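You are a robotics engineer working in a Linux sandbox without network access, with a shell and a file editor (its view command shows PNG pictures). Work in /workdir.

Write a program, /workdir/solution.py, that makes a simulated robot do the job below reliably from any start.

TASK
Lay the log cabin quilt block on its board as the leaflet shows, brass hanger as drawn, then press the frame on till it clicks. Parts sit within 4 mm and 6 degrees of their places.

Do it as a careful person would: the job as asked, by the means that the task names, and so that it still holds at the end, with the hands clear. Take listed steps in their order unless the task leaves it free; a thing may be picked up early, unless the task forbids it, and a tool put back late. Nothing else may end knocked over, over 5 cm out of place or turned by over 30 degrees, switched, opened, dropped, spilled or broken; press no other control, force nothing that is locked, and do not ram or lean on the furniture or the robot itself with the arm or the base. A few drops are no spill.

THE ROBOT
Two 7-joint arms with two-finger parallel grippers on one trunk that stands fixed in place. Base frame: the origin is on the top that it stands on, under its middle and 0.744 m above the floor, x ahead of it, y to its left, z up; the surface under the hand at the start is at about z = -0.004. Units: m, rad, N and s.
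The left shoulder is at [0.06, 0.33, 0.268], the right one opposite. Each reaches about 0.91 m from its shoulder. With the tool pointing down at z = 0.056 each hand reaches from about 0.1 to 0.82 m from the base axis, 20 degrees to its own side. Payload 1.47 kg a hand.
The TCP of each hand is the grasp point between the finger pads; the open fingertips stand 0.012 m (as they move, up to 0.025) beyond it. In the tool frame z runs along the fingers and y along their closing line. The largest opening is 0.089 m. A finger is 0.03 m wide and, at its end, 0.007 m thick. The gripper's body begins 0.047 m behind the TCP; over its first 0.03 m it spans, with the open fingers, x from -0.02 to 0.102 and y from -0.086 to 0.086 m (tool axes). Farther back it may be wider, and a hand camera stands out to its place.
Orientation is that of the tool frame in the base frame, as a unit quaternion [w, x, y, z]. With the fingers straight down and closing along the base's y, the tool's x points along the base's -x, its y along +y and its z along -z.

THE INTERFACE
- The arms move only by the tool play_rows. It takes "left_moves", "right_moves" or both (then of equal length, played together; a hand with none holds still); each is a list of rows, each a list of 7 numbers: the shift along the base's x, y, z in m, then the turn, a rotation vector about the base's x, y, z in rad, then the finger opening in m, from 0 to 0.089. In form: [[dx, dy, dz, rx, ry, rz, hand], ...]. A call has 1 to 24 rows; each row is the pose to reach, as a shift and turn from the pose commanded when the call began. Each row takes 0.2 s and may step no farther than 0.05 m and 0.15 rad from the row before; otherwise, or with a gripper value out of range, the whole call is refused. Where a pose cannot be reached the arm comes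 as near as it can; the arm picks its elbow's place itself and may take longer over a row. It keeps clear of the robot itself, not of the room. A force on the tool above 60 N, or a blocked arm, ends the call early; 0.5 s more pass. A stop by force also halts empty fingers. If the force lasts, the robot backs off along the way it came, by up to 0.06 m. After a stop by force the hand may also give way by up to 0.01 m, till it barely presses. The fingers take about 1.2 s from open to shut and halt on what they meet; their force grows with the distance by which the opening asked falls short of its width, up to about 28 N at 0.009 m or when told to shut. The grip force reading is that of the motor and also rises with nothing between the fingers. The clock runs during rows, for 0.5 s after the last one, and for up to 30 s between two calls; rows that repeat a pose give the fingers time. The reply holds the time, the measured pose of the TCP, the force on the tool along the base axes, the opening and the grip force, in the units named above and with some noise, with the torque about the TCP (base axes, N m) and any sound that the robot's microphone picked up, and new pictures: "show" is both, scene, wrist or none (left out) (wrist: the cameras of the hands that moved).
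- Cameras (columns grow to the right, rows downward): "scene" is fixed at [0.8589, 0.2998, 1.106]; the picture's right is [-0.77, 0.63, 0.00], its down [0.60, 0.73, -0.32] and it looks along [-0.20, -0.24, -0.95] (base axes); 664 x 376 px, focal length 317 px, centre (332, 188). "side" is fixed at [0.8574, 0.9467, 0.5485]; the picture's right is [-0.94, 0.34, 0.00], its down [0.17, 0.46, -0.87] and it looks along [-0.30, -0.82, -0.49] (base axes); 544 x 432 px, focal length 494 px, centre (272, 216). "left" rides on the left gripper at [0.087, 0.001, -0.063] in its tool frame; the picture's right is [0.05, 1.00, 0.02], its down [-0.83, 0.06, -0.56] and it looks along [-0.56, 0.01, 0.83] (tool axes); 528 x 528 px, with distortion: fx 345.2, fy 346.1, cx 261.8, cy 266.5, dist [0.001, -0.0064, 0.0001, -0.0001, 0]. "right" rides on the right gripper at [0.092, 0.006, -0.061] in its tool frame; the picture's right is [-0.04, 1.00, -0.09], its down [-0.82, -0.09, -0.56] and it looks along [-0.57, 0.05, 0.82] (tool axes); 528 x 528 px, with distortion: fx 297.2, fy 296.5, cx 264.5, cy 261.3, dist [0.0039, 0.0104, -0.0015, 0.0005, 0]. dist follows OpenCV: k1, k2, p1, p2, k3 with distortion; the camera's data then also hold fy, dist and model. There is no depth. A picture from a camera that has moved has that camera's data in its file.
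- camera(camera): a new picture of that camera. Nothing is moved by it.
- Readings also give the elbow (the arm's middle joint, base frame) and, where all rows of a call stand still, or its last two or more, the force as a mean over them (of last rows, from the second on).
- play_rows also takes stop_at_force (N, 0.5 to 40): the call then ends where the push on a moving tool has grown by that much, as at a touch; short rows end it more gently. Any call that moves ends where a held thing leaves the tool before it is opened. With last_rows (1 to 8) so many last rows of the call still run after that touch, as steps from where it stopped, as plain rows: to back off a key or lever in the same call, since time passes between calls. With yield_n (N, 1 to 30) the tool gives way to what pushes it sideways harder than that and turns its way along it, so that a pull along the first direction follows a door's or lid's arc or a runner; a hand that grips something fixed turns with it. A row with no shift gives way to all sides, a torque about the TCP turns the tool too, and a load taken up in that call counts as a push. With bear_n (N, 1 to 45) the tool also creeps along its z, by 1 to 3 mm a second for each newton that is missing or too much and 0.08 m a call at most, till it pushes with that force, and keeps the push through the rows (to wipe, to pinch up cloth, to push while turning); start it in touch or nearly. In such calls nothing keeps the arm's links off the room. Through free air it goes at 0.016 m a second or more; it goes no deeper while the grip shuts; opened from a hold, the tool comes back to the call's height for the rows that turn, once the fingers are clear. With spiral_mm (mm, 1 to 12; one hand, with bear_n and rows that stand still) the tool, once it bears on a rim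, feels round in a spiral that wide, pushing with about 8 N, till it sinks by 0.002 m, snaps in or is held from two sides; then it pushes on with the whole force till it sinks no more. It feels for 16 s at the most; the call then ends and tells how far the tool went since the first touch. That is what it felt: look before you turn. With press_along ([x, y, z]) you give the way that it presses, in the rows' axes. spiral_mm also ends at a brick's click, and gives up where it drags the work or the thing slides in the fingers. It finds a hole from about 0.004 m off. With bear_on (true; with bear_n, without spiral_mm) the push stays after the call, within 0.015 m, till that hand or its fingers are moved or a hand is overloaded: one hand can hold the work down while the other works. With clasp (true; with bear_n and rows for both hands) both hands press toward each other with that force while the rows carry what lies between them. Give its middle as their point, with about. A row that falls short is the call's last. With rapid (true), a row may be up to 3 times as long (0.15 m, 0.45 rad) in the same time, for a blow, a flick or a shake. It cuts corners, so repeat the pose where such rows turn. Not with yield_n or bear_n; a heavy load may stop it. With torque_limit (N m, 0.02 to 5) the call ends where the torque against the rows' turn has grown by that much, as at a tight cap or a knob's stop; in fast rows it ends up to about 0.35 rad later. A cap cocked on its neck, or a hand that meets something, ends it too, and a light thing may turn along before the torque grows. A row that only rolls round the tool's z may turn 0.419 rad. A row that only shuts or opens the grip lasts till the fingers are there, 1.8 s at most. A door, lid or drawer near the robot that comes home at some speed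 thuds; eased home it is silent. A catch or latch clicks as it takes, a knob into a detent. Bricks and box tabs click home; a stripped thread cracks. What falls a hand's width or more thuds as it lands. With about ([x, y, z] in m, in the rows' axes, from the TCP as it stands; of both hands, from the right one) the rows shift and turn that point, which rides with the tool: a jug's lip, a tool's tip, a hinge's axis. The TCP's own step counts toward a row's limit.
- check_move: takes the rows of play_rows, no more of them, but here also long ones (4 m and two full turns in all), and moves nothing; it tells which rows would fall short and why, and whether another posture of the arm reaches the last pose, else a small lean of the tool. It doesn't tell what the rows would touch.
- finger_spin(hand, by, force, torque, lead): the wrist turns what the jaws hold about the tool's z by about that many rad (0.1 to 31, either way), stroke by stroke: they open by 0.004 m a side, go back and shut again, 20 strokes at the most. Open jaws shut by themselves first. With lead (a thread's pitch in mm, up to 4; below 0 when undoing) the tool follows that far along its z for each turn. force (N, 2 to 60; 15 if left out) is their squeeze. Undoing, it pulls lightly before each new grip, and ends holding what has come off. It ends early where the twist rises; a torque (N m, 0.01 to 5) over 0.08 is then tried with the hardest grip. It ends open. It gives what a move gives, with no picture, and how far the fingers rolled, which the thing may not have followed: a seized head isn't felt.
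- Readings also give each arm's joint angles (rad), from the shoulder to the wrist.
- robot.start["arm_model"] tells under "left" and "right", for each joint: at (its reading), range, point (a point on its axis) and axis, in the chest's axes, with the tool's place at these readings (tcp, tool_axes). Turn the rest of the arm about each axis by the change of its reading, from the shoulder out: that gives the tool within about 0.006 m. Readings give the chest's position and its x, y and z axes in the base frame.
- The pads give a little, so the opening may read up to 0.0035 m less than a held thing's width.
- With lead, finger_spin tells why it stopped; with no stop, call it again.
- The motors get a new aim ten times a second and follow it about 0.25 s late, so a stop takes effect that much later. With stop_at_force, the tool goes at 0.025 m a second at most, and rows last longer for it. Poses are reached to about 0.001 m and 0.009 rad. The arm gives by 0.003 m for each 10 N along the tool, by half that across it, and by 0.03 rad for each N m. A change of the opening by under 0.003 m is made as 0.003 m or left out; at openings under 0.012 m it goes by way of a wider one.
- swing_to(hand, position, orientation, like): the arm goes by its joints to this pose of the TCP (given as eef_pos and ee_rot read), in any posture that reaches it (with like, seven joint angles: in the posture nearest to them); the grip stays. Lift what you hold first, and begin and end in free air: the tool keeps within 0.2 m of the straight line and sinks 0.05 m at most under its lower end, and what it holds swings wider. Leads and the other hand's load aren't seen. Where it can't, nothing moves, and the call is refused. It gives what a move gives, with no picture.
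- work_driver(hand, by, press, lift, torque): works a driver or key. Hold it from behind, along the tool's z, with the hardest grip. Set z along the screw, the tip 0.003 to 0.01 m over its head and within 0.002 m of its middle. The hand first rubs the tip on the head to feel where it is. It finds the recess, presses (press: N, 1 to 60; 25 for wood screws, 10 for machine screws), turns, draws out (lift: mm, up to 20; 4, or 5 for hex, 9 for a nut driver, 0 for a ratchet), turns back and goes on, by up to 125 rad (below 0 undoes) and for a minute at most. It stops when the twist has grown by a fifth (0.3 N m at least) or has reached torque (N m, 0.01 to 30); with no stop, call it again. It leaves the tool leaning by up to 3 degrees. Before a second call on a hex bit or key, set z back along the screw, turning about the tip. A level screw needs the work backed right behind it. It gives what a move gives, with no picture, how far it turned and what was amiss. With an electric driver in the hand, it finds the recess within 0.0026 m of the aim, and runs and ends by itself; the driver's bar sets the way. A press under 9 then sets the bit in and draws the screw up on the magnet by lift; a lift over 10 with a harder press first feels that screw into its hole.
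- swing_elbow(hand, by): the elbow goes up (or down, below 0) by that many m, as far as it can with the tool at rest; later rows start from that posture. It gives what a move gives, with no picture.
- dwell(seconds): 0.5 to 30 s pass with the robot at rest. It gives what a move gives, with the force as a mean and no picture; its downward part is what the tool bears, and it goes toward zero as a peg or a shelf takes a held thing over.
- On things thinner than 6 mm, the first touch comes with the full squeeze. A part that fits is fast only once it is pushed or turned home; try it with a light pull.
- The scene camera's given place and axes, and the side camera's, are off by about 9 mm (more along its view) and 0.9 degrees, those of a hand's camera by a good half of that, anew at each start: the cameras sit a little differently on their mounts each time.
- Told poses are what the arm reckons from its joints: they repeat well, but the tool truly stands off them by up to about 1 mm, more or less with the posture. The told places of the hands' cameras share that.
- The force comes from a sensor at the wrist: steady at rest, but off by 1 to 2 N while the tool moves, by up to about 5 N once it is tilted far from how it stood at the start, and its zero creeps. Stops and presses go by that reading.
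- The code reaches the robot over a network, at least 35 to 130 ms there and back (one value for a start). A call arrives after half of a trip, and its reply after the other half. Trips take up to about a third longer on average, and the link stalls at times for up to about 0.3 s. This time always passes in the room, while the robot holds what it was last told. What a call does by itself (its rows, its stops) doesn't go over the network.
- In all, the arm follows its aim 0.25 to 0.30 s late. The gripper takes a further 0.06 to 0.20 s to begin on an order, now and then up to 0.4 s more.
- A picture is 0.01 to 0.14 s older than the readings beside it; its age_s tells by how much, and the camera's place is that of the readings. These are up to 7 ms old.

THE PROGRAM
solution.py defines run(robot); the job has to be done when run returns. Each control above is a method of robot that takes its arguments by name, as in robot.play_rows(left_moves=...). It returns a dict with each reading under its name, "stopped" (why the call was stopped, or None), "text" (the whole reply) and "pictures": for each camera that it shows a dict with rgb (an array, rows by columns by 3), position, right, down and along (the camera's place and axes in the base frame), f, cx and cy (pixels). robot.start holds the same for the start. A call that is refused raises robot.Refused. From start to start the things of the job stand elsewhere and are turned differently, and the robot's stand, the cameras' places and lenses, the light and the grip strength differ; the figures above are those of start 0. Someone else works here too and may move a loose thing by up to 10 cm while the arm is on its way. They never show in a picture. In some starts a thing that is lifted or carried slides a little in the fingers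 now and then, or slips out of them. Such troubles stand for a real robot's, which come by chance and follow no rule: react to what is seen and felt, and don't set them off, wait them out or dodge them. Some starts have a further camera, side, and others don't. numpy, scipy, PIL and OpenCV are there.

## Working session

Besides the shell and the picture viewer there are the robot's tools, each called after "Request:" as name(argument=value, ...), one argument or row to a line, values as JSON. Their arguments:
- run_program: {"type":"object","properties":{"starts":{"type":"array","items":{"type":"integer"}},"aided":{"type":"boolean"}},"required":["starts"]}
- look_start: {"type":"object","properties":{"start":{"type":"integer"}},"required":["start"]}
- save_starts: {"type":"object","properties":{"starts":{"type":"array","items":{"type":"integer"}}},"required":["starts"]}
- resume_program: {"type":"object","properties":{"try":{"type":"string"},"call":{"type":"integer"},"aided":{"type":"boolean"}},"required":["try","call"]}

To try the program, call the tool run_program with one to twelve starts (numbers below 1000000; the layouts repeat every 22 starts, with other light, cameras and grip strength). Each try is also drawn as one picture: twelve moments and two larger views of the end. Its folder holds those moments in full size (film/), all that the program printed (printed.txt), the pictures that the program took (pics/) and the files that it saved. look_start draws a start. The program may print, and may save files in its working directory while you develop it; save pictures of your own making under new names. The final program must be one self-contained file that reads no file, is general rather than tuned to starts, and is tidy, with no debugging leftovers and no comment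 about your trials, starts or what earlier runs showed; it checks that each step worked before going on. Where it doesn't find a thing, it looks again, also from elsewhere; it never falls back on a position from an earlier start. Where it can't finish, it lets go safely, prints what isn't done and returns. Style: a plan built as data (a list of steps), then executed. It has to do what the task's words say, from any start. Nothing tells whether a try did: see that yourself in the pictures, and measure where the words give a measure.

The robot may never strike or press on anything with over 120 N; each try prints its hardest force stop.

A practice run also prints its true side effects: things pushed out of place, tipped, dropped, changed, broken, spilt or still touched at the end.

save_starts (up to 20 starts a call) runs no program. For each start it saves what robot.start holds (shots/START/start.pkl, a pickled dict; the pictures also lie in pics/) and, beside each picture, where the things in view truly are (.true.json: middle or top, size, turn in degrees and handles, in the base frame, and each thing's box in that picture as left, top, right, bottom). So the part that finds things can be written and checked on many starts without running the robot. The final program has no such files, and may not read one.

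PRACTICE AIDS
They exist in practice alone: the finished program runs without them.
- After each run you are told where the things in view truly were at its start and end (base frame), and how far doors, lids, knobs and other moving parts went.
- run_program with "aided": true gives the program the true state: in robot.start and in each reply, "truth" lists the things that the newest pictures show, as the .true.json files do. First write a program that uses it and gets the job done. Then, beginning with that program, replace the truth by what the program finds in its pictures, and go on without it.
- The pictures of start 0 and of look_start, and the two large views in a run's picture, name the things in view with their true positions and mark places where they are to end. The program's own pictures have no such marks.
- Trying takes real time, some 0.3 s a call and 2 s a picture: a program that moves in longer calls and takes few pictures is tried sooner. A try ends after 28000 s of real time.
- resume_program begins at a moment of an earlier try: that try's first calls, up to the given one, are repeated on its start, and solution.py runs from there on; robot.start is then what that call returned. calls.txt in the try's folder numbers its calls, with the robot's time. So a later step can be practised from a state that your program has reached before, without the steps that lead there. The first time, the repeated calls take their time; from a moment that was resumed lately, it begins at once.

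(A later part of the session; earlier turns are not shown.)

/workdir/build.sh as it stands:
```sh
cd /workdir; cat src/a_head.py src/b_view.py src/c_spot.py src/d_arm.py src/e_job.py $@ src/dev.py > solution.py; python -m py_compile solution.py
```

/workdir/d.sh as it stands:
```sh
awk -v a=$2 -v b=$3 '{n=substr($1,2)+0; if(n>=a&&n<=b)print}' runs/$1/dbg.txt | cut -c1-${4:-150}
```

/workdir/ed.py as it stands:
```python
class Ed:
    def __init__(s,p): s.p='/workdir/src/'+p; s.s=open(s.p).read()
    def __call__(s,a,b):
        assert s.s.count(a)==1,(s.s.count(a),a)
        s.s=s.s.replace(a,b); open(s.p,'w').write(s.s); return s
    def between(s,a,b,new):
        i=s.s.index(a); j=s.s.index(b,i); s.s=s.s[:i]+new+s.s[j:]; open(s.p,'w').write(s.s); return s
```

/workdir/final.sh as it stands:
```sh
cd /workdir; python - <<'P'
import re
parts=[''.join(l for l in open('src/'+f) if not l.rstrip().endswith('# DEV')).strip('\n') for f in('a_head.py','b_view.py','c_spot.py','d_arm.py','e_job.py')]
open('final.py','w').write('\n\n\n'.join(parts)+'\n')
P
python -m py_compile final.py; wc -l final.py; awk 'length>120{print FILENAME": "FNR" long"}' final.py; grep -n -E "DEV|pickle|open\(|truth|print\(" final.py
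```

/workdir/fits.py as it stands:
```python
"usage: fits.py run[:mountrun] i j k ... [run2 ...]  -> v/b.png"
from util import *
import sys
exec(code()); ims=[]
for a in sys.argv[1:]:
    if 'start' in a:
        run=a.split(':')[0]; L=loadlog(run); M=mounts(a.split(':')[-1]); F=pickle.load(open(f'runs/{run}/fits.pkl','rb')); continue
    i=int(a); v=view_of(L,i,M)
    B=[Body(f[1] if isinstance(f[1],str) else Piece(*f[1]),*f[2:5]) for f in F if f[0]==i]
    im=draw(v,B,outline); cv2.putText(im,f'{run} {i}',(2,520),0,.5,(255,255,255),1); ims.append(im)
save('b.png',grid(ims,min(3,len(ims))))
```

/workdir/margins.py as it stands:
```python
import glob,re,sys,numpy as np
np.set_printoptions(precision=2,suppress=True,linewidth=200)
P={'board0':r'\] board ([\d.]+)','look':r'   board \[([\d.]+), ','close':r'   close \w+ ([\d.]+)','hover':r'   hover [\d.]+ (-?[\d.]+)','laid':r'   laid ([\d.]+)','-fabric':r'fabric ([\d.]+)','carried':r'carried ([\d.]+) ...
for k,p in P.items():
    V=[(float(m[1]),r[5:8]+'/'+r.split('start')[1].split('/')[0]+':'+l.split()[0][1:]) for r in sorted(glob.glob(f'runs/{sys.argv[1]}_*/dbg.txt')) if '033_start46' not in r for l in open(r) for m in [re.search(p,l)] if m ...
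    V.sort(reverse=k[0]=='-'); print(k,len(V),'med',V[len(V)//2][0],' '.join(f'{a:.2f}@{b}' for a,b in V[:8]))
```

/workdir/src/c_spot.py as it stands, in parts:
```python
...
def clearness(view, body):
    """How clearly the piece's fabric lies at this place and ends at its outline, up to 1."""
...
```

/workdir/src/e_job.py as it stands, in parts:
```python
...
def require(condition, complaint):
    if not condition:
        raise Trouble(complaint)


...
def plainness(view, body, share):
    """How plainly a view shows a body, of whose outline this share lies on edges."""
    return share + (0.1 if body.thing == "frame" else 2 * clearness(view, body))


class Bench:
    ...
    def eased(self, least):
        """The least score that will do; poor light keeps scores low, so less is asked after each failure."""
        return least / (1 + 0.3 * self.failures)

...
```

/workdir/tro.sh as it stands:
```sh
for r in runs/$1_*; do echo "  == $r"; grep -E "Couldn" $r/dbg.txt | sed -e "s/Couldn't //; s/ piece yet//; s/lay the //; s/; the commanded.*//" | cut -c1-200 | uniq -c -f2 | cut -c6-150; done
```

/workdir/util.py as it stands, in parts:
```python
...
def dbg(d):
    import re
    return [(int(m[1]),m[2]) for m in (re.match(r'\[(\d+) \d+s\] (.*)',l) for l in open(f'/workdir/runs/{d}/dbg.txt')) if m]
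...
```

View /workdir/v/b.png

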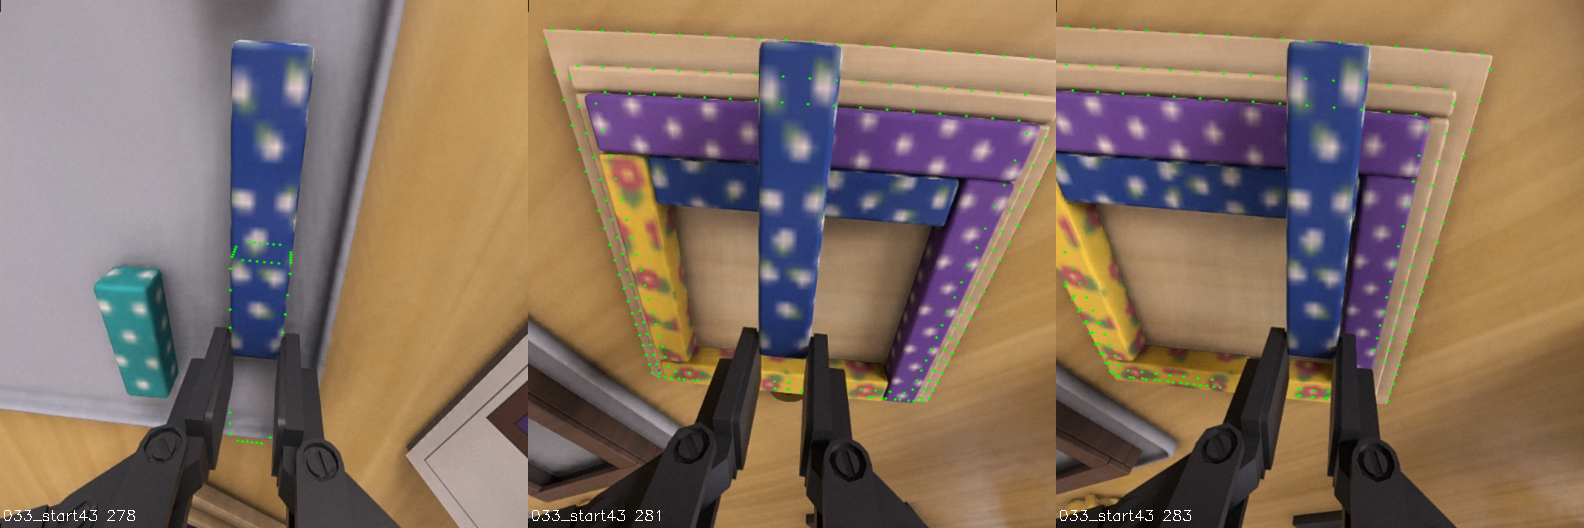

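```bash
cd /workdir && python - <<'E'
from util import *
V=[];Fr=[]
for r in sorted(glob.glob('runs/03[0-3]_*')+glob.glob('runs/023_*')):
    run=r[5:]; D=dbg(run)
    if run=='033_start46': continue
    for n,(i,x) in enumerate(D):
        if x.startswith('LAY'): nm=x[4:].replace(' piece','').replace(' x ','x')
        if x.startswith('   top'): top=float(x.split()[-1])
        if x.startswith('   hover'):
            p=float(x.split()[2]); nxt=next((y for j,y in D[n+1:] if y.startswith(('Couldn','   felt','   put','   stuck','   bar'))),'')
            if nm=='frame': Fr.append(p)
            elif top<6.4: V.append((p,run[1:3]+'/'+run[9:],i,nm,nxt.split(': ')[-1].strip()[:12]))
V.sort(); print(len(V)); print(*V[:30],sep='\n'); print(sorted(Fr)[:10])
E
```

```text
706
(-3.31, '31/47', 432, 'yellow 6x1', "it isn't und")
(-0.8, '30/28', 71, 'purple 8x1', "it isn't und")
(-0.46, '33/38', 74, 'purple 8x1', "it isn't und")
(-0.41, '23/15', 78, 'purple 8x1', "it isn't und")
(-0.32, '23/21', 114, 'purple 7x1', "it isn't und")
(-0.13, '30/22', 72, 'purple 8x1', "it isn't und")
(-0.01, '23/16', 348, 'blue 5x1', "it isn't und")
(1.17, '33/43', 274, 'blue 5x1', 'stuck [0. 0.')
(1.29, '33/36', 503, 'cream 2x1', 'felt 0.01')
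(1.44, '32/45', 385, 'pink 5x1', 'felt -0.21')
(1.46, '23/20', 528, 'cream 2x1', 'felt -0.32')
(1.48, '33/50', 278, 'blue 6x1', 'felt 1.46')
(1.5, '33/50', 361, 'pink 5x1', 'felt 1.38')
(1.55, '33/39', 519, 'cream 2x1', 'felt -0.09')
(1.63, '23/13', 566, 'pink 5x1', 'felt 0.68')
(1.7, '23/13', 633, 'pink 4x1', 'put [ 0.4799')
(1.71, '23/13', 708, 'pink 4x1', 'felt 0.31')
(1.71, '32/40', 542, 'cream 3x1', 'felt 0.13')
(1.72, '32/40', 196, 'yellow 7x1', 'felt -0.06')
(1.73, '30/23', 389, 'pink 5x1', 'felt -0.18')
(1.73, '31/41', 624, 'cream 2x1', 'felt -0.4')
(1.75, '30/22', 374, 'pink 5x1', 'the right ar')
(1.76, '32/18', 707, 'red 2x2', 'felt -0.04')
(1.79, '23/13', 78, 'purple 8x1', 'put [0.8019 ')
(1.8, '30/22', 406, 'pink 5x1', 'the right ar')
(1.8, '30/24', 455, 'pink 4x1', 'felt -0.19')
(1.84, '30/24', 636, 'cream 2x1', 'felt 0.01')
(1.85, '31/32', 506, 'cream 2x1', 'felt 0.43')
(1.85, '33/38', 551, 'cream 2x1', 'it slid in t')
(1.86, '30/22', 438, 'pink 5x1', 'felt 0.48')
[0.44, 0.48, 0.59, 0.6, 0.67, 0.75, 0.78, 0.78, 0.79, 0.8]
```

```bash
cd /workdir && python - <<'E'
from ed import Ed
e=Ed('e_job.py')
e('''    return share + (0.1 if body.thing == "frame" else 2 * clearness(view, body))''','''    return 4 * share if body.thing == "frame" else share + 2 * clearness(view, body)''')
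e('''require(plainness(view, body, share) > 0.4 or lenient''','''require(plainness(view, body, share) > self.eased(1.3) or lenient''')
Ed('d_arm.py')('within=0.004 + give','within=0.006 + give')
E
sh build.sh && sh final.sh; cat > slim.sh <<'E'
# drop the bulky files of old runs
for r in "$@"; do rm -rf runs/${r}_*/pics; done; df -h /workdir | tail -1
E
sh slim.sh 019 020; du -sh runs
```

```text
1600 final.py
1589:            print(f"Couldn't {step.what} yet: {trouble}")
1598:            print("Not done: " + "; ".join(left.what for left in PLAN[done:]))
1600:    print("The block is laid and the frame has clicked on.")
/dev/vda        252G  8.6G   73G  11% /
6.8G	runs
```

Request:
run_program(
  starts=[46,52,53,54,55,57,60,63,65,68,49,74],
  aided=true,
)

```text
start 46: the program ran to its end; ended at 1255 s after 803 calls; force stops 0; side effects: none; picture: runs/034_start46/film.png
truly, at the start (base frame, m): hearth square middle [0.589, -0.273, 0.004], turned -17.0 degrees; quilt strip middle [0.637, 0.519, 0.004], turned 137.0 degrees; quilt strip middle [0.49, -0.103, 0.004], turned -157.0 degrees; quilt strip middle [0.709, 0.371, 0.004], turned -68.0 degrees; quilt strip middle [0.676, -0.123, 0.004], turned 116.0 degrees; quilt strip middle [0.423, -0.276, 0.004], turned 109.0 degrees; quilt strip middle [0.425, -0.115, 0.004], turned -81.0 degrees; quilt strip middle [0.656, -0.263, 0.004], turned -40.0 degrees; quilt strip middle [0.69, 0.519, 0.004], turned 97.0 degrees; quilt strip middle [0.473, -0.239, 0.004], turned 124.0 degrees; quilt strip middle [0.598, -0.147, 0.004], turned -76.0 degrees; quilt strip middle [0.647, 0.419, 0.004], turned -89.0 degrees; quilt strip middle [0.543, -0.206, 0.004], turned -87.0 degrees; block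 frame middle [0.51, 0.418, 0.007], turned -78.0 degrees; leaflet middle [0.24, -0.171, 0.126], turned 91.0 degrees; strip tray middle [0.552, -0.195, -0.001], turned 88.0 degrees
truly, at the end (base frame, m): hearth square middle [0.578, 0.123, 0.012], turned 41.0 degrees; quilt strip middle [0.559, 0.146, 0.012], turned -140.0 degrees; quilt strip middle [0.55, 0.111, 0.012], turned 130.0 degrees; quilt strip middle [0.588, 0.095, 0.012], turned 40.0 degrees; quilt strip middle [0.599, 0.142, 0.012], turned 130.0 degrees; quilt strip middle [0.547, 0.159, 0.012], turned -140.0 degrees; quilt strip middle [0.536, 0.099, 0.012], turned -50.0 degrees; quilt strip middle [0.6, 0.082, 0.012], turned 40.0 degrees; quilt strip middle [0.613, 0.153, 0.012], turned -50.0 degrees; quilt strip middle [0.535, 0.173, 0.012], turned -140.0 degrees; quilt strip middle [0.522, 0.088, 0.012], turned -50.0 degrees; quilt strip middle [0.612, 0.068, 0.012], turned -140.0 degrees; quilt strip middle [0.626, 0.165, 0.012], turned 130.0 degrees; block frame middle [0.577, 0.123, 0.015], turned -50.0 degrees; yellow t-shirt middle [0.269, 0.606, 0.025], its own corners (two of the hem, then the upper outer ends) [[0.348, 0.606, -0.006], [0.276, 0.601, -0.006], [0.226, 0.707, -0.006], [0.319, 0.526, -0.006]], the middle of its top edge [0.187, 0.633, -0.002], 20% lying open
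MB 318 real 1607 0 [803 1255s] The block is laid and the frame has clicked on.

start 52: the program ran to its end; ended at 1197 s after 766 calls; force stops 0; side effects: none; picture: runs/034_start52/film.png
truly, at the start (base frame, m): hearth square middle [0.575, -0.185, 0.008], turned 1.0 degrees; quilt strip middle [0.549, 0.712, 0.004], turned -13.0 degrees; quilt strip middle [0.698, 0.417, 0.008], turned 74.0 degrees; quilt strip middle [0.503, 0.007, 0.008], turned -85.0 degrees; quilt strip middle [0.649, -0.068, 0.008], turned -115.0 degrees; quilt strip middle [0.447, -0.159, 0.008], turned -1.0 degrees; quilt strip middle [0.455, -0.008, 0.008], turned 101.0 degrees; quilt strip middle [0.627, -0.167, 0.008], turned 82.0 degrees; quilt strip middle [0.69, 0.572, 0.008], turned -87.0 degrees; quilt strip middle [0.486, -0.251, 0.004], turned -3.0 degrees; quilt strip middle [0.64, 0.471, 0.008], turned -98.0 degrees; quilt strip middle [0.606, -0.084, 0.008], turned -116.0 degrees; quilt strip middle [0.536, -0.095, 0.008], turned -104.0 degrees; block frame middle [0.51, 0.515, 0.011], turned -95.0 degrees; leaflet middle [0.235, -0.161, 0.129], turned 86.0 degrees; strip tray middle [0.545, -0.094, 0.003], turned 79.0 degrees
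truly, at the end (base frame, m): hearth square middle [0.574, 0.234, 0.016], turned 72.0 degrees; quilt strip middle [0.583, 0.262, 0.016], turned -18.0 degrees; quilt strip middle [0.549, 0.252, 0.016], turned 72.0 degrees; quilt strip middle [0.556, 0.208, 0.016], turned -18.0 degrees; quilt strip middle [0.602, 0.224, 0.016], turned -108.0 degrees; quilt strip middle [0.589, 0.28, 0.016], turned -18.0 degrees; quilt strip middle [0.532, 0.258, 0.016], turned -108.0 degrees; quilt strip middle [0.55, 0.19, 0.016], turned -18.0 degrees; quilt strip middle [0.62, 0.219, 0.016], turned -108.0 degrees; quilt strip middle [0.596, 0.298, 0.016], turned -18.0 degrees; quilt strip middle [0.513, 0.263, 0.016], turned -108.0 degrees; quilt strip middle [0.544, 0.172, 0.016], turned -18.0 degrees; quilt strip middle [0.638, 0.213, 0.016], turned 72.0 degrees; block frame middle [0.574, 0.234, 0.019], turned -109.0 degrees; yellow t-shirt middle [0.251, 0.691, 0.028], its own corners (two of the hem, then the upper outer ends) [[0.33, 0.692, -0.002], [0.258, 0.686, -0.002], [0.205, 0.791, -0.003], [0.303, 0.612, -0.003]], the middle of its top edge [0.168, 0.716, 0.001], 20% lying open
MB 320 real 1547 0 [766 1197s] The block is laid and the frame has clicked on.

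start 53: the program ran to its end; ended at 1127 s after 716 calls; force stops 0; side effects: none; picture: runs/034_start53/film.png
truly, at the start (base frame, m): hearth square middle [0.576, -0.261, 0.009], turned -32.0 degrees; quilt strip middle [0.606, 0.638, 0.005], turned -102.0 degrees; quilt strip middle [0.496, -0.083, 0.009], turned 48.0 degrees; quilt strip middle [0.693, 0.34, 0.009], turned 116.0 degrees; quilt strip middle [0.623, -0.13, 0.009], turned -96.0 degrees; quilt strip middle [0.42, -0.263, 0.009], turned 105.0 degrees; quilt strip middle [0.638, -0.238, 0.009], turned -80.0 degrees; quilt strip middle [0.436, -0.088, 0.009], turned 76.0 degrees; quilt strip middle [0.696, 0.459, 0.009], turned 97.0 degrees; quilt strip middle [0.484, -0.215, 0.009], turned -93.0 degrees; quilt strip middle [0.635, 0.408, 0.009], turned -96.0 degrees; quilt strip middle [0.572, -0.125, 0.009], turned -85.0 degrees; quilt strip middle [0.524, -0.172, 0.009], turned -95.0 degrees; block frame middle [0.504, 0.423, 0.012], turned 87.0 degrees; leaflet middle [0.271, -0.15, 0.13], turned 83.0 degrees; strip tray middle [0.529, -0.182, 0.003], turned 85.0 degrees
truly, at the end (base frame, m): hearth square middle [0.588, 0.134, 0.017], turned 85.0 degrees; quilt strip middle [0.591, 0.165, 0.017], turned 175.0 degrees; quilt strip middle [0.558, 0.146, 0.017], turned -95.0 degrees; quilt strip middle [0.576, 0.103, 0.017], turned 175.0 degrees; quilt strip middle [0.619, 0.131, 0.017], turned -95.0 degrees; quilt strip middle [0.593, 0.184, 0.017], turned 175.0 degrees; quilt strip middle [0.538, 0.148, 0.017], turned 85.0 degrees; quilt strip middle [0.574, 0.083, 0.017], turned 175.0 degrees; quilt strip middle [0.639, 0.129, 0.017], turned -95.0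 degrees; quilt strip middle [0.595, 0.204, 0.017], turned -5.0 degrees; quilt strip middle [0.518, 0.15, 0.017], turned 85.0 degrees; quilt strip middle [0.573, 0.063, 0.017], turned 175.0 degrees; quilt strip middle [0.659, 0.127, 0.017], turned -95.0 degrees; block frame middle [0.588, 0.133, 0.021], turned 85.0 degrees; yellow t-shirt middle [0.262, 0.615, 0.029], its own corners (two of the hem, then the upper outer ends) [[0.341, 0.618, -0.001], [0.269, 0.611, -0.001], [0.215, 0.715, -0.002], [0.314, 0.537, -0.002]], the middle of its top edge [0.179, 0.64, 0.002], 20% lying open
MB 320 real 1445 0 [716 1127s] The block is laid and the frame has clicked on.

start 54: the program ran to its end; ended at 1008 s after 649 calls; force stops 0; side effects: none; picture: runs/034_start54/film.png
truly, at the start (base frame, m): hearth square middle [0.609, -0.294, 0.008], turned 117.0 degrees; quilt strip middle [0.521, 0.62, 0.004], turned 92.0 degrees; quilt strip middle [0.638, 0.367, 0.007], turned 89.0 degrees; quilt strip middle [0.502, -0.151, 0.008], turned -81.0 degrees; quilt strip middle [0.443, -0.287, 0.008], turned -101.0 degrees; quilt strip middle [0.665, -0.144, 0.008], turned -104.0 degrees; quilt strip middle [0.656, -0.267, 0.008], turned -87.0 degrees; quilt strip middle [0.449, -0.151, 0.008], turned -90.0 degrees; quilt strip middle [0.49, -0.273, 0.008], turned 83.0 degrees; quilt strip middle [0.607, 0.489, 0.007], turned -59.0 degrees; quilt strip middle [0.586, 0.38, 0.007], turned -71.0 degrees; quilt strip middle [0.596, -0.173, 0.008], turned -97.0 degrees; quilt strip middle [0.547, -0.226, 0.008], turned -95.0 degrees; block frame middle [0.432, 0.43, 0.011], turned -88.0 degrees; leaflet middle [0.236, -0.174, 0.129], turned 94.0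 degrees; strip tray middle [0.554, -0.219, 0.002], turned 85.0 degrees
truly, at the end (base frame, m): hearth square middle [0.521, 0.076, 0.015], turned 148.0 degrees; quilt strip middle [0.495, 0.091, 0.015], turned 59.0 degrees; quilt strip middle [0.497, 0.054, 0.015], turned -31.0 degrees; quilt strip middle [0.541, 0.052, 0.015], turned -121.0 degrees; quilt strip middle [0.537, 0.101, 0.015], turned 149.0 degrees; quilt strip middle [0.479, 0.102, 0.015], turned -121.0 degrees; quilt strip middle [0.487, 0.039, 0.015], turned 149.0 degrees; quilt strip middle [0.558, 0.042, 0.015], turned 59.0 degrees; quilt strip middle [0.546, 0.117, 0.015], turned -31.0 degrees; quilt strip middle [0.463, 0.111, 0.015], turned 59.0 degrees; quilt strip middle [0.477, 0.022, 0.015], turned -31.0 degrees; quilt strip middle [0.574, 0.032, 0.015], turned -121.0 degrees; quilt strip middle [0.556, 0.134, 0.015], turned 149.0 degrees; block frame middle [0.521, 0.075, 0.019], turned -121.0 degrees; yellow t-shirt middle [0.198, 0.563, 0.028], its own corners (two of the hem, then the upper outer ends) [[0.277, 0.573, -0.003], [0.206, 0.56, -0.003], [0.143, 0.659, -0.003], [0.258, 0.49, -0.003]], the middle of its top edge [0.113, 0.581, 0.001], 20% lying open
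MB 320 real 1226 0 [649 1008s] The block is laid and the frame has clicked on.

start 55: the program ran to its end; ended at 1242 s after 778 calls; force stops 0; side effects: none; picture: runs/034_start55/film.png
truly, at the start (base frame, m): hearth square middle [0.568, -0.374, 0.01], turned 145.0 degrees; quilt strip middle [0.718, 0.545, 0.006], turned 61.0 degrees; quilt strip middle [0.507, -0.189, 0.01], turned 165.0 degrees; quilt strip middle [0.7, 0.275, 0.01], turned -80.0 degrees; quilt strip middle [0.669, -0.222, 0.01], turned -87.0 degrees; quilt strip middle [0.405, -0.286, 0.01], turned -103.0 degrees; quilt strip middle [0.442, -0.182, 0.01], turned -92.0 degrees; quilt strip middle [0.642, -0.347, 0.01], turned 73.0 degrees; quilt strip middle [0.696, 0.4, 0.01], turned 96.0 degrees; quilt strip middle [0.472, -0.31, 0.01], turned -112.0 degrees; quilt strip middle [0.65, 0.329, 0.01], turned -91.0 degrees; quilt strip middle [0.604, -0.25, 0.01], turned -101.0 degrees; quilt strip middle [0.543, -0.26, 0.01], turned -107.0 degrees; block frame middle [0.518, 0.378, 0.013], turned -93.0 degrees; leaflet middle [0.254, -0.274, 0.13], turned 83.0 degrees; strip tray middle [0.543, -0.275, 0.003], turned 77.0 degrees
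truly, at the end (base frame, m): hearth square middle [0.589, 0.1, 0.018], turned 179.0 degrees; quilt strip middle [0.589, 0.133, 0.018], turned -1.0 degrees; quilt strip middle [0.556, 0.112, 0.018], turned -92.0 degrees; quilt strip middle [0.576, 0.069, 0.018], turned -2.0 degrees; quilt strip middle [0.62, 0.099, 0.018], turned -92.0 degrees; quilt strip middle [0.59, 0.154, 0.018], turned -2.0 degrees; quilt strip middle [0.535, 0.113, 0.018], turned -92.0 degrees; quilt strip middle [0.577, 0.048, 0.018], turned -2.0 degrees; quilt strip middle [0.641, 0.099, 0.018], turned 88.0 degrees; quilt strip middle [0.59, 0.175, 0.018], turned 178.0 degrees; quilt strip middle [0.515, 0.114, 0.018], turned 88.0 degrees; quilt strip middle [0.575, 0.028, 0.018], turned 178.0 degrees; quilt strip middle [0.662, 0.098, 0.018], turned 88.0 degrees; block frame middle [0.588, 0.101, 0.022], turned -92.0 degrees; yellow t-shirt middle [0.27, 0.532, 0.029], its own corners (two of the hem, then the upper outer ends) [[0.35, 0.533, -0.001], [0.277, 0.528, -0.001], [0.225, 0.632, -0.002], [0.322, 0.453, -0.002]], the middle of its top edge [0.188, 0.558, 0.002], 20% lying open
MB 319 real 1561 0 [778 1242s] The block is laid and the frame has clicked on.

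start 57: the program ran to its end; ended at 1284 s after 793 calls; force stops 0; side effects: none; picture: runs/034_start57/film.png
truly, at the start (base frame, m): hearth square middle [0.624, -0.341, 0.011], turned 114.0 degrees; quilt strip middle [0.639, 0.467, 0.011], turned 94.0 degrees; quilt strip middle [0.518, -0.187, 0.011], turned 84.0 degrees; quilt strip middle [0.7, 0.28, 0.011], turned -67.0 degrees; quilt strip middle [0.472, -0.307, 0.011], turned -92.0 degrees; quilt strip middle [0.656, -0.16, 0.011], turned -90.0 degrees; quilt strip middle [0.682, -0.287, 0.011], turned -67.0 degrees; quilt strip middle [0.467, -0.176, 0.011], turned -88.0 degrees; quilt strip middle [0.662, 0.548, 0.007], turned 179.0 degrees; quilt strip middle [0.511, -0.293, 0.011], turned -89.0 degrees; quilt strip middle [0.652, 0.332, 0.011], turned 96.0 degrees; quilt strip middle [0.606, -0.216, 0.011], turned 102.0 degrees; quilt strip middle [0.567, -0.244, 0.011], turned -85.0 degrees; block frame middle [0.526, 0.348, 0.014], turned -82.0 degrees; strip tray middle [0.567, -0.244, 0.006], turned 95.0 degrees; leaflet middle [0.254, -0.249, 0.132], turned 92.0 degrees
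truly, at the end (base frame, m): hearth square middle [0.589, 0.05, 0.019], turned 73.0 degrees; quilt strip middle [0.597, 0.079, 0.019], turned -17.0 degrees; quilt strip middle [0.563, 0.068, 0.019], turned 73.0 degrees; quilt strip middle [0.572, 0.024, 0.019], turned -17.0 degrees; quilt strip middle [0.618, 0.043, 0.019], turned -107.0 degrees; quilt strip middle [0.604, 0.097, 0.019], turned 163.0 degrees; quilt strip middle [0.545, 0.074, 0.019], turned 73.0 degrees; quilt strip middle [0.566, 0.006, 0.019], turned 163.0 degrees; quilt strip middle [0.636, 0.037, 0.019], turned 73.0 degrees; quilt strip middle [0.609, 0.115, 0.019], turned 163.0 degrees; quilt strip middle [0.527, 0.079, 0.019], turned 73.0 degrees; quilt strip middle [0.561, -0.012, 0.019], turned 163.0 degrees; quilt strip middle [0.654, 0.031, 0.019], turned 73.0 degrees; block frame middle [0.589, 0.05, 0.022], turned -107.0 degrees; yellow t-shirt middle [0.241, 0.52, 0.032], its own corners (two of the hem, then the upper outer ends) [[0.32, 0.525, 0.001], [0.248, 0.516, 0.001], [0.191, 0.618, 0.001], [0.297, 0.444, 0.001]], the middle of its top edge [0.157, 0.541, 0.005], 20% lying open
MB 319 real 1617 3 [793 1284s] The block is laid and the frame has clicked on.

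start 60: the program ran to its end; ended at 1087 s after 692 calls; force stops 0; side effects: none; picture: runs/034_start60/film.png
truly, at the start (base frame, m): hearth square middle [0.566, -0.149, 0.012], turned -114.0 degrees; quilt strip middle [0.612, 0.76, 0.008], turned 18.0 degrees; quilt strip middle [0.695, 0.486, 0.012], turned 112.0 degrees; quilt strip middle [0.513, 0.026, 0.012], turned -124.0 degrees; quilt strip middle [0.657, -0.014, 0.012], turned 70.0 degrees; quilt strip middle [0.432, -0.092, 0.012], turned 85.0 degrees; quilt strip middle [0.622, -0.148, 0.012], turned -115.0 degrees; quilt strip middle [0.451, 0.039, 0.012], turned -98.0 degrees; quilt strip middle [0.475, -0.121, 0.012], turned 65.0 degrees; quilt strip middle [0.678, 0.645, 0.012], turned 93.0 degrees; quilt strip middle [0.598, -0.044, 0.012], turned -97.0 degrees; quilt strip middle [0.645, 0.531, 0.012], turned -83.0 degrees; quilt strip middle [0.543, -0.046, 0.012], turned -98.0 degrees; block frame middle [0.495, 0.562, 0.015], turned 7.0 degrees; leaflet middle [0.232, 0.002, 0.133], turned 73.0 degrees; strip tray middle [0.537, -0.059, 0.006], turned 79.0 degrees
truly, at the end (base frame, m): hearth square middle [0.607, 0.229, 0.019], turned -108.0 degrees; quilt strip middle [0.616, 0.256, 0.019], turned -18.0 degrees; quilt strip middle [0.582, 0.246, 0.019], turned -108.0 degrees; quilt strip middle [0.591, 0.203, 0.019], turned 162.0 degrees; quilt strip middle [0.635, 0.219, 0.019], turned -108.0 degrees; quilt strip middle [0.623, 0.273, 0.019], turned 162.0 degrees; quilt strip middle [0.564, 0.251, 0.019], turned -108.0 degrees; quilt strip middle [0.585, 0.185, 0.019], turned -18.0 degrees; quilt strip middle [0.653, 0.214, 0.019], turned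 -108.0 degrees; quilt strip middle [0.628, 0.291, 0.019], turned -18.0 degrees; quilt strip middle [0.547, 0.257, 0.019], turned 72.0 degrees; quilt strip middle [0.578, 0.167, 0.019], turned 162.0 degrees; quilt strip middle [0.671, 0.208, 0.019], turned 72.0 degrees; block frame middle [0.607, 0.228, 0.022], turned -18.0 degrees; yellow t-shirt middle [0.222, 0.717, 0.032], its own corners (two of the hem, then the upper outer ends) [[0.301, 0.725, 0.001], [0.23, 0.713, 0.001], [0.169, 0.814, 0.001], [0.28, 0.642, 0.001]], the middle of its top edge [0.138, 0.736, 0.005], 20% lying open
MB 319 real 1392 1 [692 1087s] The block is laid and the frame has clicked on.

start 63: the program ran to its end; ended at 1057 s after 700 calls; force stops 0; side effects: none; picture: runs/034_start63/film.png
truly, at the start (base frame, m): hearth square middle [0.281, -0.669, 0.008], turned -96.0 degrees; quilt strip middle [0.346, 0.273, 0.005], turned -179.0 degrees; quilt strip middle [0.221, -0.486, 0.008], turned -91.0 degrees; quilt strip middle [0.345, 0.023, 0.009], turned -88.0 degrees; quilt strip middle [0.351, -0.481, 0.008], turned 83.0 degrees; quilt strip middle [0.145, -0.601, 0.008], turned 93.0 degrees; quilt strip middle [0.165, -0.482, 0.008], turned -66.0 degrees; quilt strip middle [0.344, -0.643, 0.008], turned 75.0 degrees; quilt strip middle [0.207, -0.595, 0.008], turned 78.0 degrees; quilt strip middle [0.329, 0.142, 0.009], turned -66.0 degrees; quilt strip middle [0.295, -0.51, 0.008], turned 83.0 degrees; quilt strip middle [0.297, 0.063, 0.009], turned -81.0 degrees; quilt strip middle [0.252, -0.554, 0.008], turned -97.0 degrees; block frame middle [0.16, 0.086, 0.012], turned -86.0 degrees; leaflet middle [-0.077, -0.618, 0.13], turned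 88.0 degrees; backing board middle [0.291, -0.215, 0.007], turned 125.0 degrees
truly, at the end (base frame, m): hearth square middle [0.31, -0.212, 0.016], turned -52.0 degrees; quilt strip middle [0.291, -0.189, 0.016], turned -143.0 degrees; quilt strip middle [0.281, -0.222, 0.016], turned -53.0 degrees; quilt strip middle [0.32, -0.24, 0.016], turned -143.0 degrees; quilt strip middle [0.333, -0.195, 0.016], turned 127.0 degrees; quilt strip middle [0.281, -0.173, 0.016], turned -143.0 degrees; quilt strip middle [0.266, -0.233, 0.016], turned -53.0 degrees; quilt strip middle [0.331, -0.255, 0.016], turned -143.0 degrees; quilt strip middle [0.347, -0.183, 0.016], turned 127.0 degrees; quilt strip middle [0.27, -0.159, 0.016], turned 37.0 degrees; quilt strip middle [0.251, -0.244, 0.016], turned 127.0 degrees; quilt strip middle [0.341, -0.27, 0.016], turned -143.0 degrees; quilt strip middle [0.361, -0.172, 0.016], turned -53.0 degrees; block frame middle [0.309, -0.212, 0.019], turned -53.0 degrees; strip tray middle [0.252, -0.554, 0.003], turned 83.0 degrees
MB 318 real 1398 3 [700 1058s] The block is laid and the frame has clicked on.

start 65: the program ran to its end; ended at 1196 s after 767 calls; force stops 0; side effects: none; picture: runs/034_start65/film.png
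truly, at the start (base frame, m): hearth square middle [0.653, -0.177, 0.003], turned -82.0 degrees; quilt strip middle [0.591, 0.765, -0.001], turned 16.0 degrees; quilt strip middle [0.626, 0.462, 0.003], turned -79.0 degrees; quilt strip middle [0.508, -0.024, 0.003], turned 101.0 degrees; quilt strip middle [0.67, -0.024, 0.003], turned -90.0 degrees; quilt strip middle [0.502, -0.186, 0.003], turned -68.0 degrees; quilt strip middle [0.701, -0.127, 0.003], turned 117.0 degrees; quilt strip middle [0.46, -0.034, 0.003], turned -80.0 degrees; quilt strip middle [0.596, 0.633, 0.003], turned 112.0 degrees; quilt strip middle [0.556, -0.12, 0.003], turned -68.0 degrees; quilt strip middle [0.567, 0.501, 0.003], turned 82.0 degrees; quilt strip middle [0.624, -0.036, 0.003], turned 100.0 degrees; quilt strip middle [0.595, -0.064, 0.003], turned -81.0 degrees; block frame middle [0.431, 0.551, 0.006], turned -86.0 degrees; leaflet middle [0.253, -0.171, 0.124], turned 86.0 degrees; backing board middle [0.465, 0.233, 0.001], turned 58.0 degrees
truly, at the end (base frame, m): hearth square middle [0.482, 0.225, 0.011], turned -29.0 degrees; quilt strip middle [0.497, 0.252, 0.011], turned -30.0 degrees; quilt strip middle [0.46, 0.25, 0.011], turned 60.0 degrees; quilt strip middle [0.458, 0.204, 0.011], turned 150.0 degrees; quilt strip middle [0.508, 0.211, 0.011], turned 60.0 degrees; quilt strip middle [0.507, 0.269, 0.011], turned -30.0 degrees; quilt strip middle [0.443, 0.259, 0.011], turned 60.0 degrees; quilt strip middle [0.448, 0.188, 0.011], turned -30.0 degrees; quilt strip middle [0.525, 0.201, 0.011], turned -120.0 degrees; quilt strip middle [0.516, 0.286, 0.011], turned -30.0 degrees; quilt strip middle [0.426, 0.268, 0.011], turned 60.0 degrees; quilt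 strip middle [0.439, 0.171, 0.011], turned -30.0 degrees; quilt strip middle [0.542, 0.192, 0.011], turned 60.0 degrees; block frame middle [0.482, 0.226, 0.014], turned -120.0 degrees; yellow t-shirt middle [0.17, 0.664, 0.023], its own corners (two of the hem, then the upper outer ends) [[0.248, 0.679, -0.008], [0.177, 0.661, -0.008], [0.109, 0.756, -0.008], [0.234, 0.595, -0.008]], the middle of its top edge [0.084, 0.676, -0.004], 20% lying open
MB 319 real 1487 1 [767 1196s] The block is laid and the frame has clicked on.

start 68: the program ran to its end; ended at 1248 s after 801 calls; force stops 0; side effects: none; picture: runs/034_start68/film.png
truly, at the start (base frame, m): hearth square middle [0.589, -0.273, 0.004], turned -17.0 degrees; quilt strip middle [0.637, 0.519, 0.004], turned 137.0 degrees; quilt strip middle [0.49, -0.103, 0.004], turned -157.0 degrees; quilt strip middle [0.709, 0.371, 0.004], turned -68.0 degrees; quilt strip middle [0.676, -0.123, 0.004], turned 116.0 degrees; quilt strip middle [0.423, -0.276, 0.004], turned 109.0 degrees; quilt strip middle [0.425, -0.115, 0.004], turned -81.0 degrees; quilt strip middle [0.656, -0.263, 0.004], turned -40.0 degrees; quilt strip middle [0.69, 0.519, 0.004], turned 97.0 degrees; quilt strip middle [0.473, -0.239, 0.004], turned 124.0 degrees; quilt strip middle [0.598, -0.147, 0.004], turned -76.0 degrees; quilt strip middle [0.647, 0.419, 0.004], turned -89.0 degrees; quilt strip middle [0.543, -0.206, 0.004], turned -87.0 degrees; block frame middle [0.51, 0.418, 0.007], turned -78.0 degrees; strip tray middle [0.552, -0.195, -0.001], turned 88.0 degrees; leaflet middle [0.24, -0.171, 0.126], turned 91.0 degrees
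truly, at the end (base frame, m): hearth square middle [0.58, 0.121, 0.012], turned 41.0 degrees; quilt strip middle [0.561, 0.143, 0.012], turned -139.0 degrees; quilt strip middle [0.553, 0.109, 0.012], turned 131.0 degrees; quilt strip middle [0.593, 0.095, 0.012], turned 41.0 degrees; quilt strip middle [0.602, 0.14, 0.012], turned 131.0 degrees; quilt strip middle [0.549, 0.157, 0.012], turned -139.0 degrees; quilt strip middle [0.539, 0.098, 0.012], turned -49.0 degrees; quilt strip middle [0.605, 0.081, 0.012], turned 41.0 degrees; quilt strip middle [0.615, 0.153, 0.012], turned -49.0 degrees; quilt strip middle [0.537, 0.171, 0.012], turned -139.0 degrees; quilt strip middle [0.525, 0.086, 0.012], turned -49.0 degrees; quilt strip middle [0.616, 0.067, 0.012], turned -139.0 degrees; quilt strip middle [0.629, 0.165, 0.012], turned -49.0 degrees; block frame middle [0.58, 0.122, 0.015], turned -49.0 degrees; yellow t-shirt middle [0.269, 0.606, 0.025], its own corners (two of the hem, then the upper outer ends) [[0.348, 0.606, -0.006], [0.276, 0.601, -0.006], [0.226, 0.707, -0.006], [0.319, 0.526, -0.006]], the middle of its top edge [0.187, 0.633, -0.002], 20% lying open
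MB 322 real 1562 0 [801 1248s] The block is laid and the frame has clicked on.

start 49: the program ran to its end; ended at 1117 s after 698 calls; force stops 0; side effects: none; picture: runs/034_start49/film.png
truly, at the start (base frame, m): hearth square middle [0.56, -0.402, 0.009], turned -102.0 degrees; quilt strip middle [0.619, 0.418, 0.009], turned -62.0 degrees; quilt strip middle [0.456, -0.232, 0.009], turned 16.0 degrees; quilt strip middle [0.679, 0.254, 0.009], turned 83.0 degrees; quilt strip middle [0.596, -0.25, 0.009], turned 86.0 degrees; quilt strip middle [0.393, -0.356, 0.009], turned 96.0 degrees; quilt strip middle [0.61, -0.355, 0.009], turned -81.0 degrees; quilt strip middle [0.388, -0.239, 0.014], turned 100.0 degrees; quilt strip middle [0.456, -0.357, 0.009], turned 96.0 degrees; quilt strip middle [0.69, 0.387, 0.009], turned 73.0 degrees; quilt strip middle [0.631, 0.305, 0.009], turned -91.0 degrees; quilt strip middle [0.556, -0.25, 0.009], turned 92.0 degrees; quilt strip middle [0.514, -0.347, 0.009], turned 88.0 degrees; block frame middle [0.493, 0.318, 0.013], turned -96.0 degrees; leaflet middle [0.223, -0.327, 0.13], turned 85.0 degrees; strip tray middle [0.51, -0.301, 0.003], turned 89.0 degrees
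truly, at the end (base frame, m): hearth square middle [0.532, 0.017, 0.017], turned -49.0 degrees; quilt strip middle [0.554, 0.036, 0.017], turned -48.0 degrees; quilt strip middle [0.518, 0.045, 0.017], turned 42.0 degrees; quilt strip middle [0.503, 0.004, 0.017], turned -48.0 degrees; quilt strip middle [0.552, -0.005, 0.017], turned 42.0 degrees; quilt strip middle [0.568, 0.049, 0.017], turned 132.0 degrees; quilt strip middle [0.506, 0.06, 0.017], turned 42.0 degrees; quilt strip middle [0.488, -0.008, 0.017], turned 132.0 degrees; quilt strip middle [0.565, -0.019, 0.017], turned -138.0 degrees; quilt strip middle [0.582, 0.063, 0.017], turned -48.0 degrees; quilt strip middle [0.493, 0.074, 0.017], turned 42.0 degrees; quilt strip middle [0.474, -0.021, 0.017], turned -48.0 degrees; quilt strip middle [0.577, -0.034, 0.017], turned 42.0 degrees; block frame middle [0.531, 0.017, 0.02], turned -138.0 degrees; yellow t-shirt middle [0.256, 0.495, 0.029], its own corners (two of the hem, then the upper outer ends) [[0.335, 0.493, -0.001], [0.263, 0.491, -0.001], [0.215, 0.598, -0.001], [0.304, 0.414, -0.001]], the middle of its top edge [0.174, 0.525, 0.003], 20% lying open
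MB 318 real 1448 1 [698 1117s] The block is laid and the frame has clicked on.

start 74: the program ran to its end; ended at 1237 s after 780 calls; force stops 0; side effects: none; picture: runs/034_start74/film.png
truly, at the start (base frame, m): hearth square middle [0.575, -0.185, 0.008], turned 1.0 degrees; quilt strip middle [0.549, 0.712, 0.004], turned -13.0 degrees; quilt strip middle [0.698, 0.417, 0.008], turned 74.0 degrees; quilt strip middle [0.503, 0.007, 0.008], turned -85.0 degrees; quilt strip middle [0.649, -0.068, 0.008], turned -115.0 degrees; quilt strip middle [0.447, -0.159, 0.008], turned -1.0 degrees; quilt strip middle [0.455, -0.008, 0.008], turned 101.0 degrees; quilt strip middle [0.627, -0.167, 0.008], turned 82.0 degrees; quilt strip middle [0.69, 0.572, 0.008], turned -87.0 degrees; quilt strip middle [0.486, -0.251, 0.004], turned -3.0 degrees; quilt strip middle [0.64, 0.471, 0.008], turned -98.0 degrees; quilt strip middle [0.606, -0.084, 0.008], turned -116.0 degrees; quilt strip middle [0.536, -0.095, 0.008], turned -104.0 degrees; block frame middle [0.51, 0.515, 0.011], turned -95.0 degrees; leaflet middle [0.235, -0.161, 0.129], turned 86.0 degrees; backing board middle [0.562, 0.242, 0.006], turned 70.0 degrees
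truly, at the end (base frame, m): hearth square middle [0.575, 0.235, 0.016], turned 72.0 degrees; quilt strip middle [0.584, 0.264, 0.016], turned -19.0 degrees; quilt strip middle [0.549, 0.255, 0.016], turned 71.0 degrees; quilt strip middle [0.557, 0.211, 0.016], turned -19.0 degrees; quilt strip middle [0.603, 0.227, 0.016], turned -109.0 degrees; quilt strip middle [0.591, 0.282, 0.016], turned -19.0 degrees; quilt strip middle [0.532, 0.261, 0.016], turned -109.0 degrees; quilt strip middle [0.551, 0.193, 0.016], turned -19.0 degrees; quilt strip middle [0.621, 0.221, 0.016], turned -109.0 degrees; quilt strip middle [0.596, 0.3, 0.016], turned -19.0 degrees; quilt strip middle [0.514, 0.267, 0.016], turned -109.0 degrees; quilt strip middle [0.544, 0.175, 0.016], turned 161.0 degrees; quilt strip middle [0.639, 0.215, 0.016], turned 71.0 degrees; block frame middle [0.575, 0.236, 0.019], turned -109.0 degrees; yellow t-shirt middle [0.251, 0.691, 0.028], its own corners (two of the hem, then the upper outer ends) [[0.33, 0.692, -0.002], [0.258, 0.686, -0.002], [0.205, 0.791, -0.003], [0.303, 0.612, -0.003]], the middle of its top edge [0.168, 0.716, 0.001], 20% lying open
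MB 322 real 1569 0 [780 1237s] The block is laid and the frame has clicked on.
```

```bash
cd /workdir; sh tro.sh 034; python margins.py 034 | grep -v "^look"; ls runs/034_start63 | grep -v "^ck" | tr '\n' ' '; ls runs/034_start63/film
```

```text
  == runs/034_start46
  == runs/034_start49
 1 [547 877s] cream 2 x 1: the fingers had no room beside it
  == runs/034_start52
  == runs/034_start53
  == runs/034_start54
  == runs/034_start55
  == runs/034_start57
 3 [78 176s] purple 8 x 1: it isn't under the fingers
  == runs/034_start60
 1 [229 394s] blue 6 x 1: nothing was felt there
  == runs/034_start63
 1 [75 161s] purple 8 x 1: it slid in the fingers
 1 [417 640s] teal 4 x 1: it slid in the fingers
 1 [507 766s] cream 3 x 1: nothing was felt there
  == runs/034_start65
 1 [120 232s] purple 7 x 1: it slid in the fingers
  == runs/034_start68
  == runs/034_start74
board0 12 med 1.0325711965560913 0.86@034/49:23 0.93@034/74:23 0.97@034/52:23 0.98@034/65:24 1.02@034/55:23 1.03@034/68:23 1.03@034/46:23 1.05@034/60:24
close 213 med 1.0 0.65@034/74:714 0.68@034/74:191 0.75@034/52:703 0.75@034/53:578 0.75@034/63:639 0.76@034/60:629 0.76@034/74:266 0.78@034/65:705
hover 207 med 2.56 0.59@034/57:116 0.67@034/57:135 0.67@034/57:78 0.94@034/57:97 1.30@034/74:206 1.46@034/49:278 1.58@034/74:425 1.61@034/68:451
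laid 312 med 0.79 0.36@034/74:414 0.39@034/54:342 0.42@034/68:364 0.45@034/74:596 0.46@034/52:441 0.48@034/57:727 0.48@034/63:635 0.50@034/46:734
-fabric 373 med 1.5 3.10@034/53:648 3.10@034/53:644 2.90@034/68:752 2.90@034/68:752 2.90@034/68:583 2.90@034/68:545 2.80@034/68:752 2.80@034/68:730
carried 12 med 0.88 0.59@034/60:643 0.60@034/74:730 0.75@034/46:752 0.80@034/52:717 0.85@034/49:651 0.86@034/53:666 0.88@034/68:752 0.89@034/63:653
frame 24 med 0.69 0.40@034/74:758 0.55@034/54:628 0.57@034/54:609 0.57@034/74:739 0.58@034/55:757 0.58@034/57:754 0.58@034/63:662 0.59@034/46:761
-bar 48 med 1.1 1.64@034/60:660 1.59@034/54:625 1.58@034/60:656 1.55@034/53:679 1.52@034/54:613 1.46@034/60:668 1.46@034/54:617 1.44@034/46:765
-felt 156 med -0.26 1.06@034/53:133 0.99@034/53:337 0.67@034/68:358 0.56@034/68:207 0.43@034/60:268 0.40@034/54:256 0.39@034/54:528 0.36@034/54:174
felt 156 med -0.25 -1.24@034/63:621 -1.15@034/49:517 -1.15@034/63:233 -1.14@034/63:393 -1.14@034/63:541 -1.10@034/63:117 -1.07@034/49:437 -1.05@034/63:353
slip 278 med 0.95 0.63@034/46:639 0.67@034/46:641 0.72@034/52:605 0.73@034/74:616 0.74@034/46:454 0.75@034/74:614 0.76@034/60:412 0.77@034/52:421
-spot 35 med 0.015 0.04@034/68:72 0.04@034/46:72 0.04@034/57:72 0.04@034/57:129 0.03@034/57:91 0.03@034/57:110 0.03@034/57:280 0.03@034/57:464
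-down 214 med 7.73 13.69@034/60:259 13.52@034/60:377 13.39@034/60:301 13.34@034/52:240 13.23@034/53:209 13.05@034/53:444 12.85@034/53:371 12.81@034/46:530
calls.txt dbg.txt film film.png fits.pkl log.pkl pics printed.txt solution.py 00_0s.png
01_40s.png
02_77s.png
03_104s.png
04_182s.png
05_254s.png
06_355s.png
07_491s.png
08_674s.png
09_788s.png
10_921s.png
11_1057s.png
```

```bash
cd /workdir && sh d.sh 034_start57 60 150 | grep -v -E "piece [01]|square"; python fits.py 034_start57 78 135 034_start74 206 758 730 034_start60 643
```

```text
[63 148s]    close right 1.0 [ 0.5676 -0.2441  0.0123] [0.1727 0.9004 2.0769]
[67 158s]    top -0.94 3.43
[72 165s]    spot 0.035 (array([ 0.4784, -0.0761,  0.0003]), 0.0)
[78 176s]    hover 0.67 0.67 [0.551  0.3528 0.    ] 0.0009
[78 176s] Couldn't lay the purple 8 x 1 piece yet: it isn't under the fingers
[79 178s] LAY purple 8 x 1 piece
[82 184s]    close right 1.0 [ 0.5677 -0.2436  0.012 ] [0.0174 0.9121 0.5937]
[86 198s]    top -0.51 3.51
[91 205s]    spot 0.034 (array([ 0.4804, -0.0761,  0.0003]), 0.0)
[97 218s]    hover 0.94 0.94 [-0.9141 -0.1856  0.    ] 0.0036
[97 218s] Couldn't lay the purple 8 x 1 piece yet: it isn't under the fingers
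[98 220s] LAY purple 8 x 1 piece
[101 222s]    close right 1.0 [ 0.5677 -0.2436  0.0125] [ 0.1545 -0.2151  1.0698]
[105 233s]    top -1.11 3.48
[110 240s]    spot 0.034 (array([ 0.4804, -0.0761,  0.0003]), 0.0)
[116 253s]    hover 0.59 0.59 [0.1486 0.0911 0.    ] -0.0009
[116 253s] Couldn't lay the purple 8 x 1 piece yet: it isn't under the fingers
[117 255s] LAY purple 8 x 1 piece
[120 257s]    close right 1.0 [ 0.5674 -0.2443  0.0122] [-0.2189 -0.201   0.8086]
[124 268s]    top -0.87 3.41
[129 275s]    spot 0.035 (array([ 0.4804, -0.0761,  0.0003]), 0.0)
[135 288s]    hover 0.67 0.67 [ 0.2816 -0.0705  0.    ] -0.0015
[135 288s]      fabric 2.1
[138 293s]    gap 0.0187 0.0188 7.8
[139 293s]    held 0.83 [ 0.3107 -0.1806  0.0166] [ 0.     -0.0053  0.0008] [ 0.0157  0.1736 24.8185]
[143 302s]    put [ 0.4808 -0.0753  0.0074]
```

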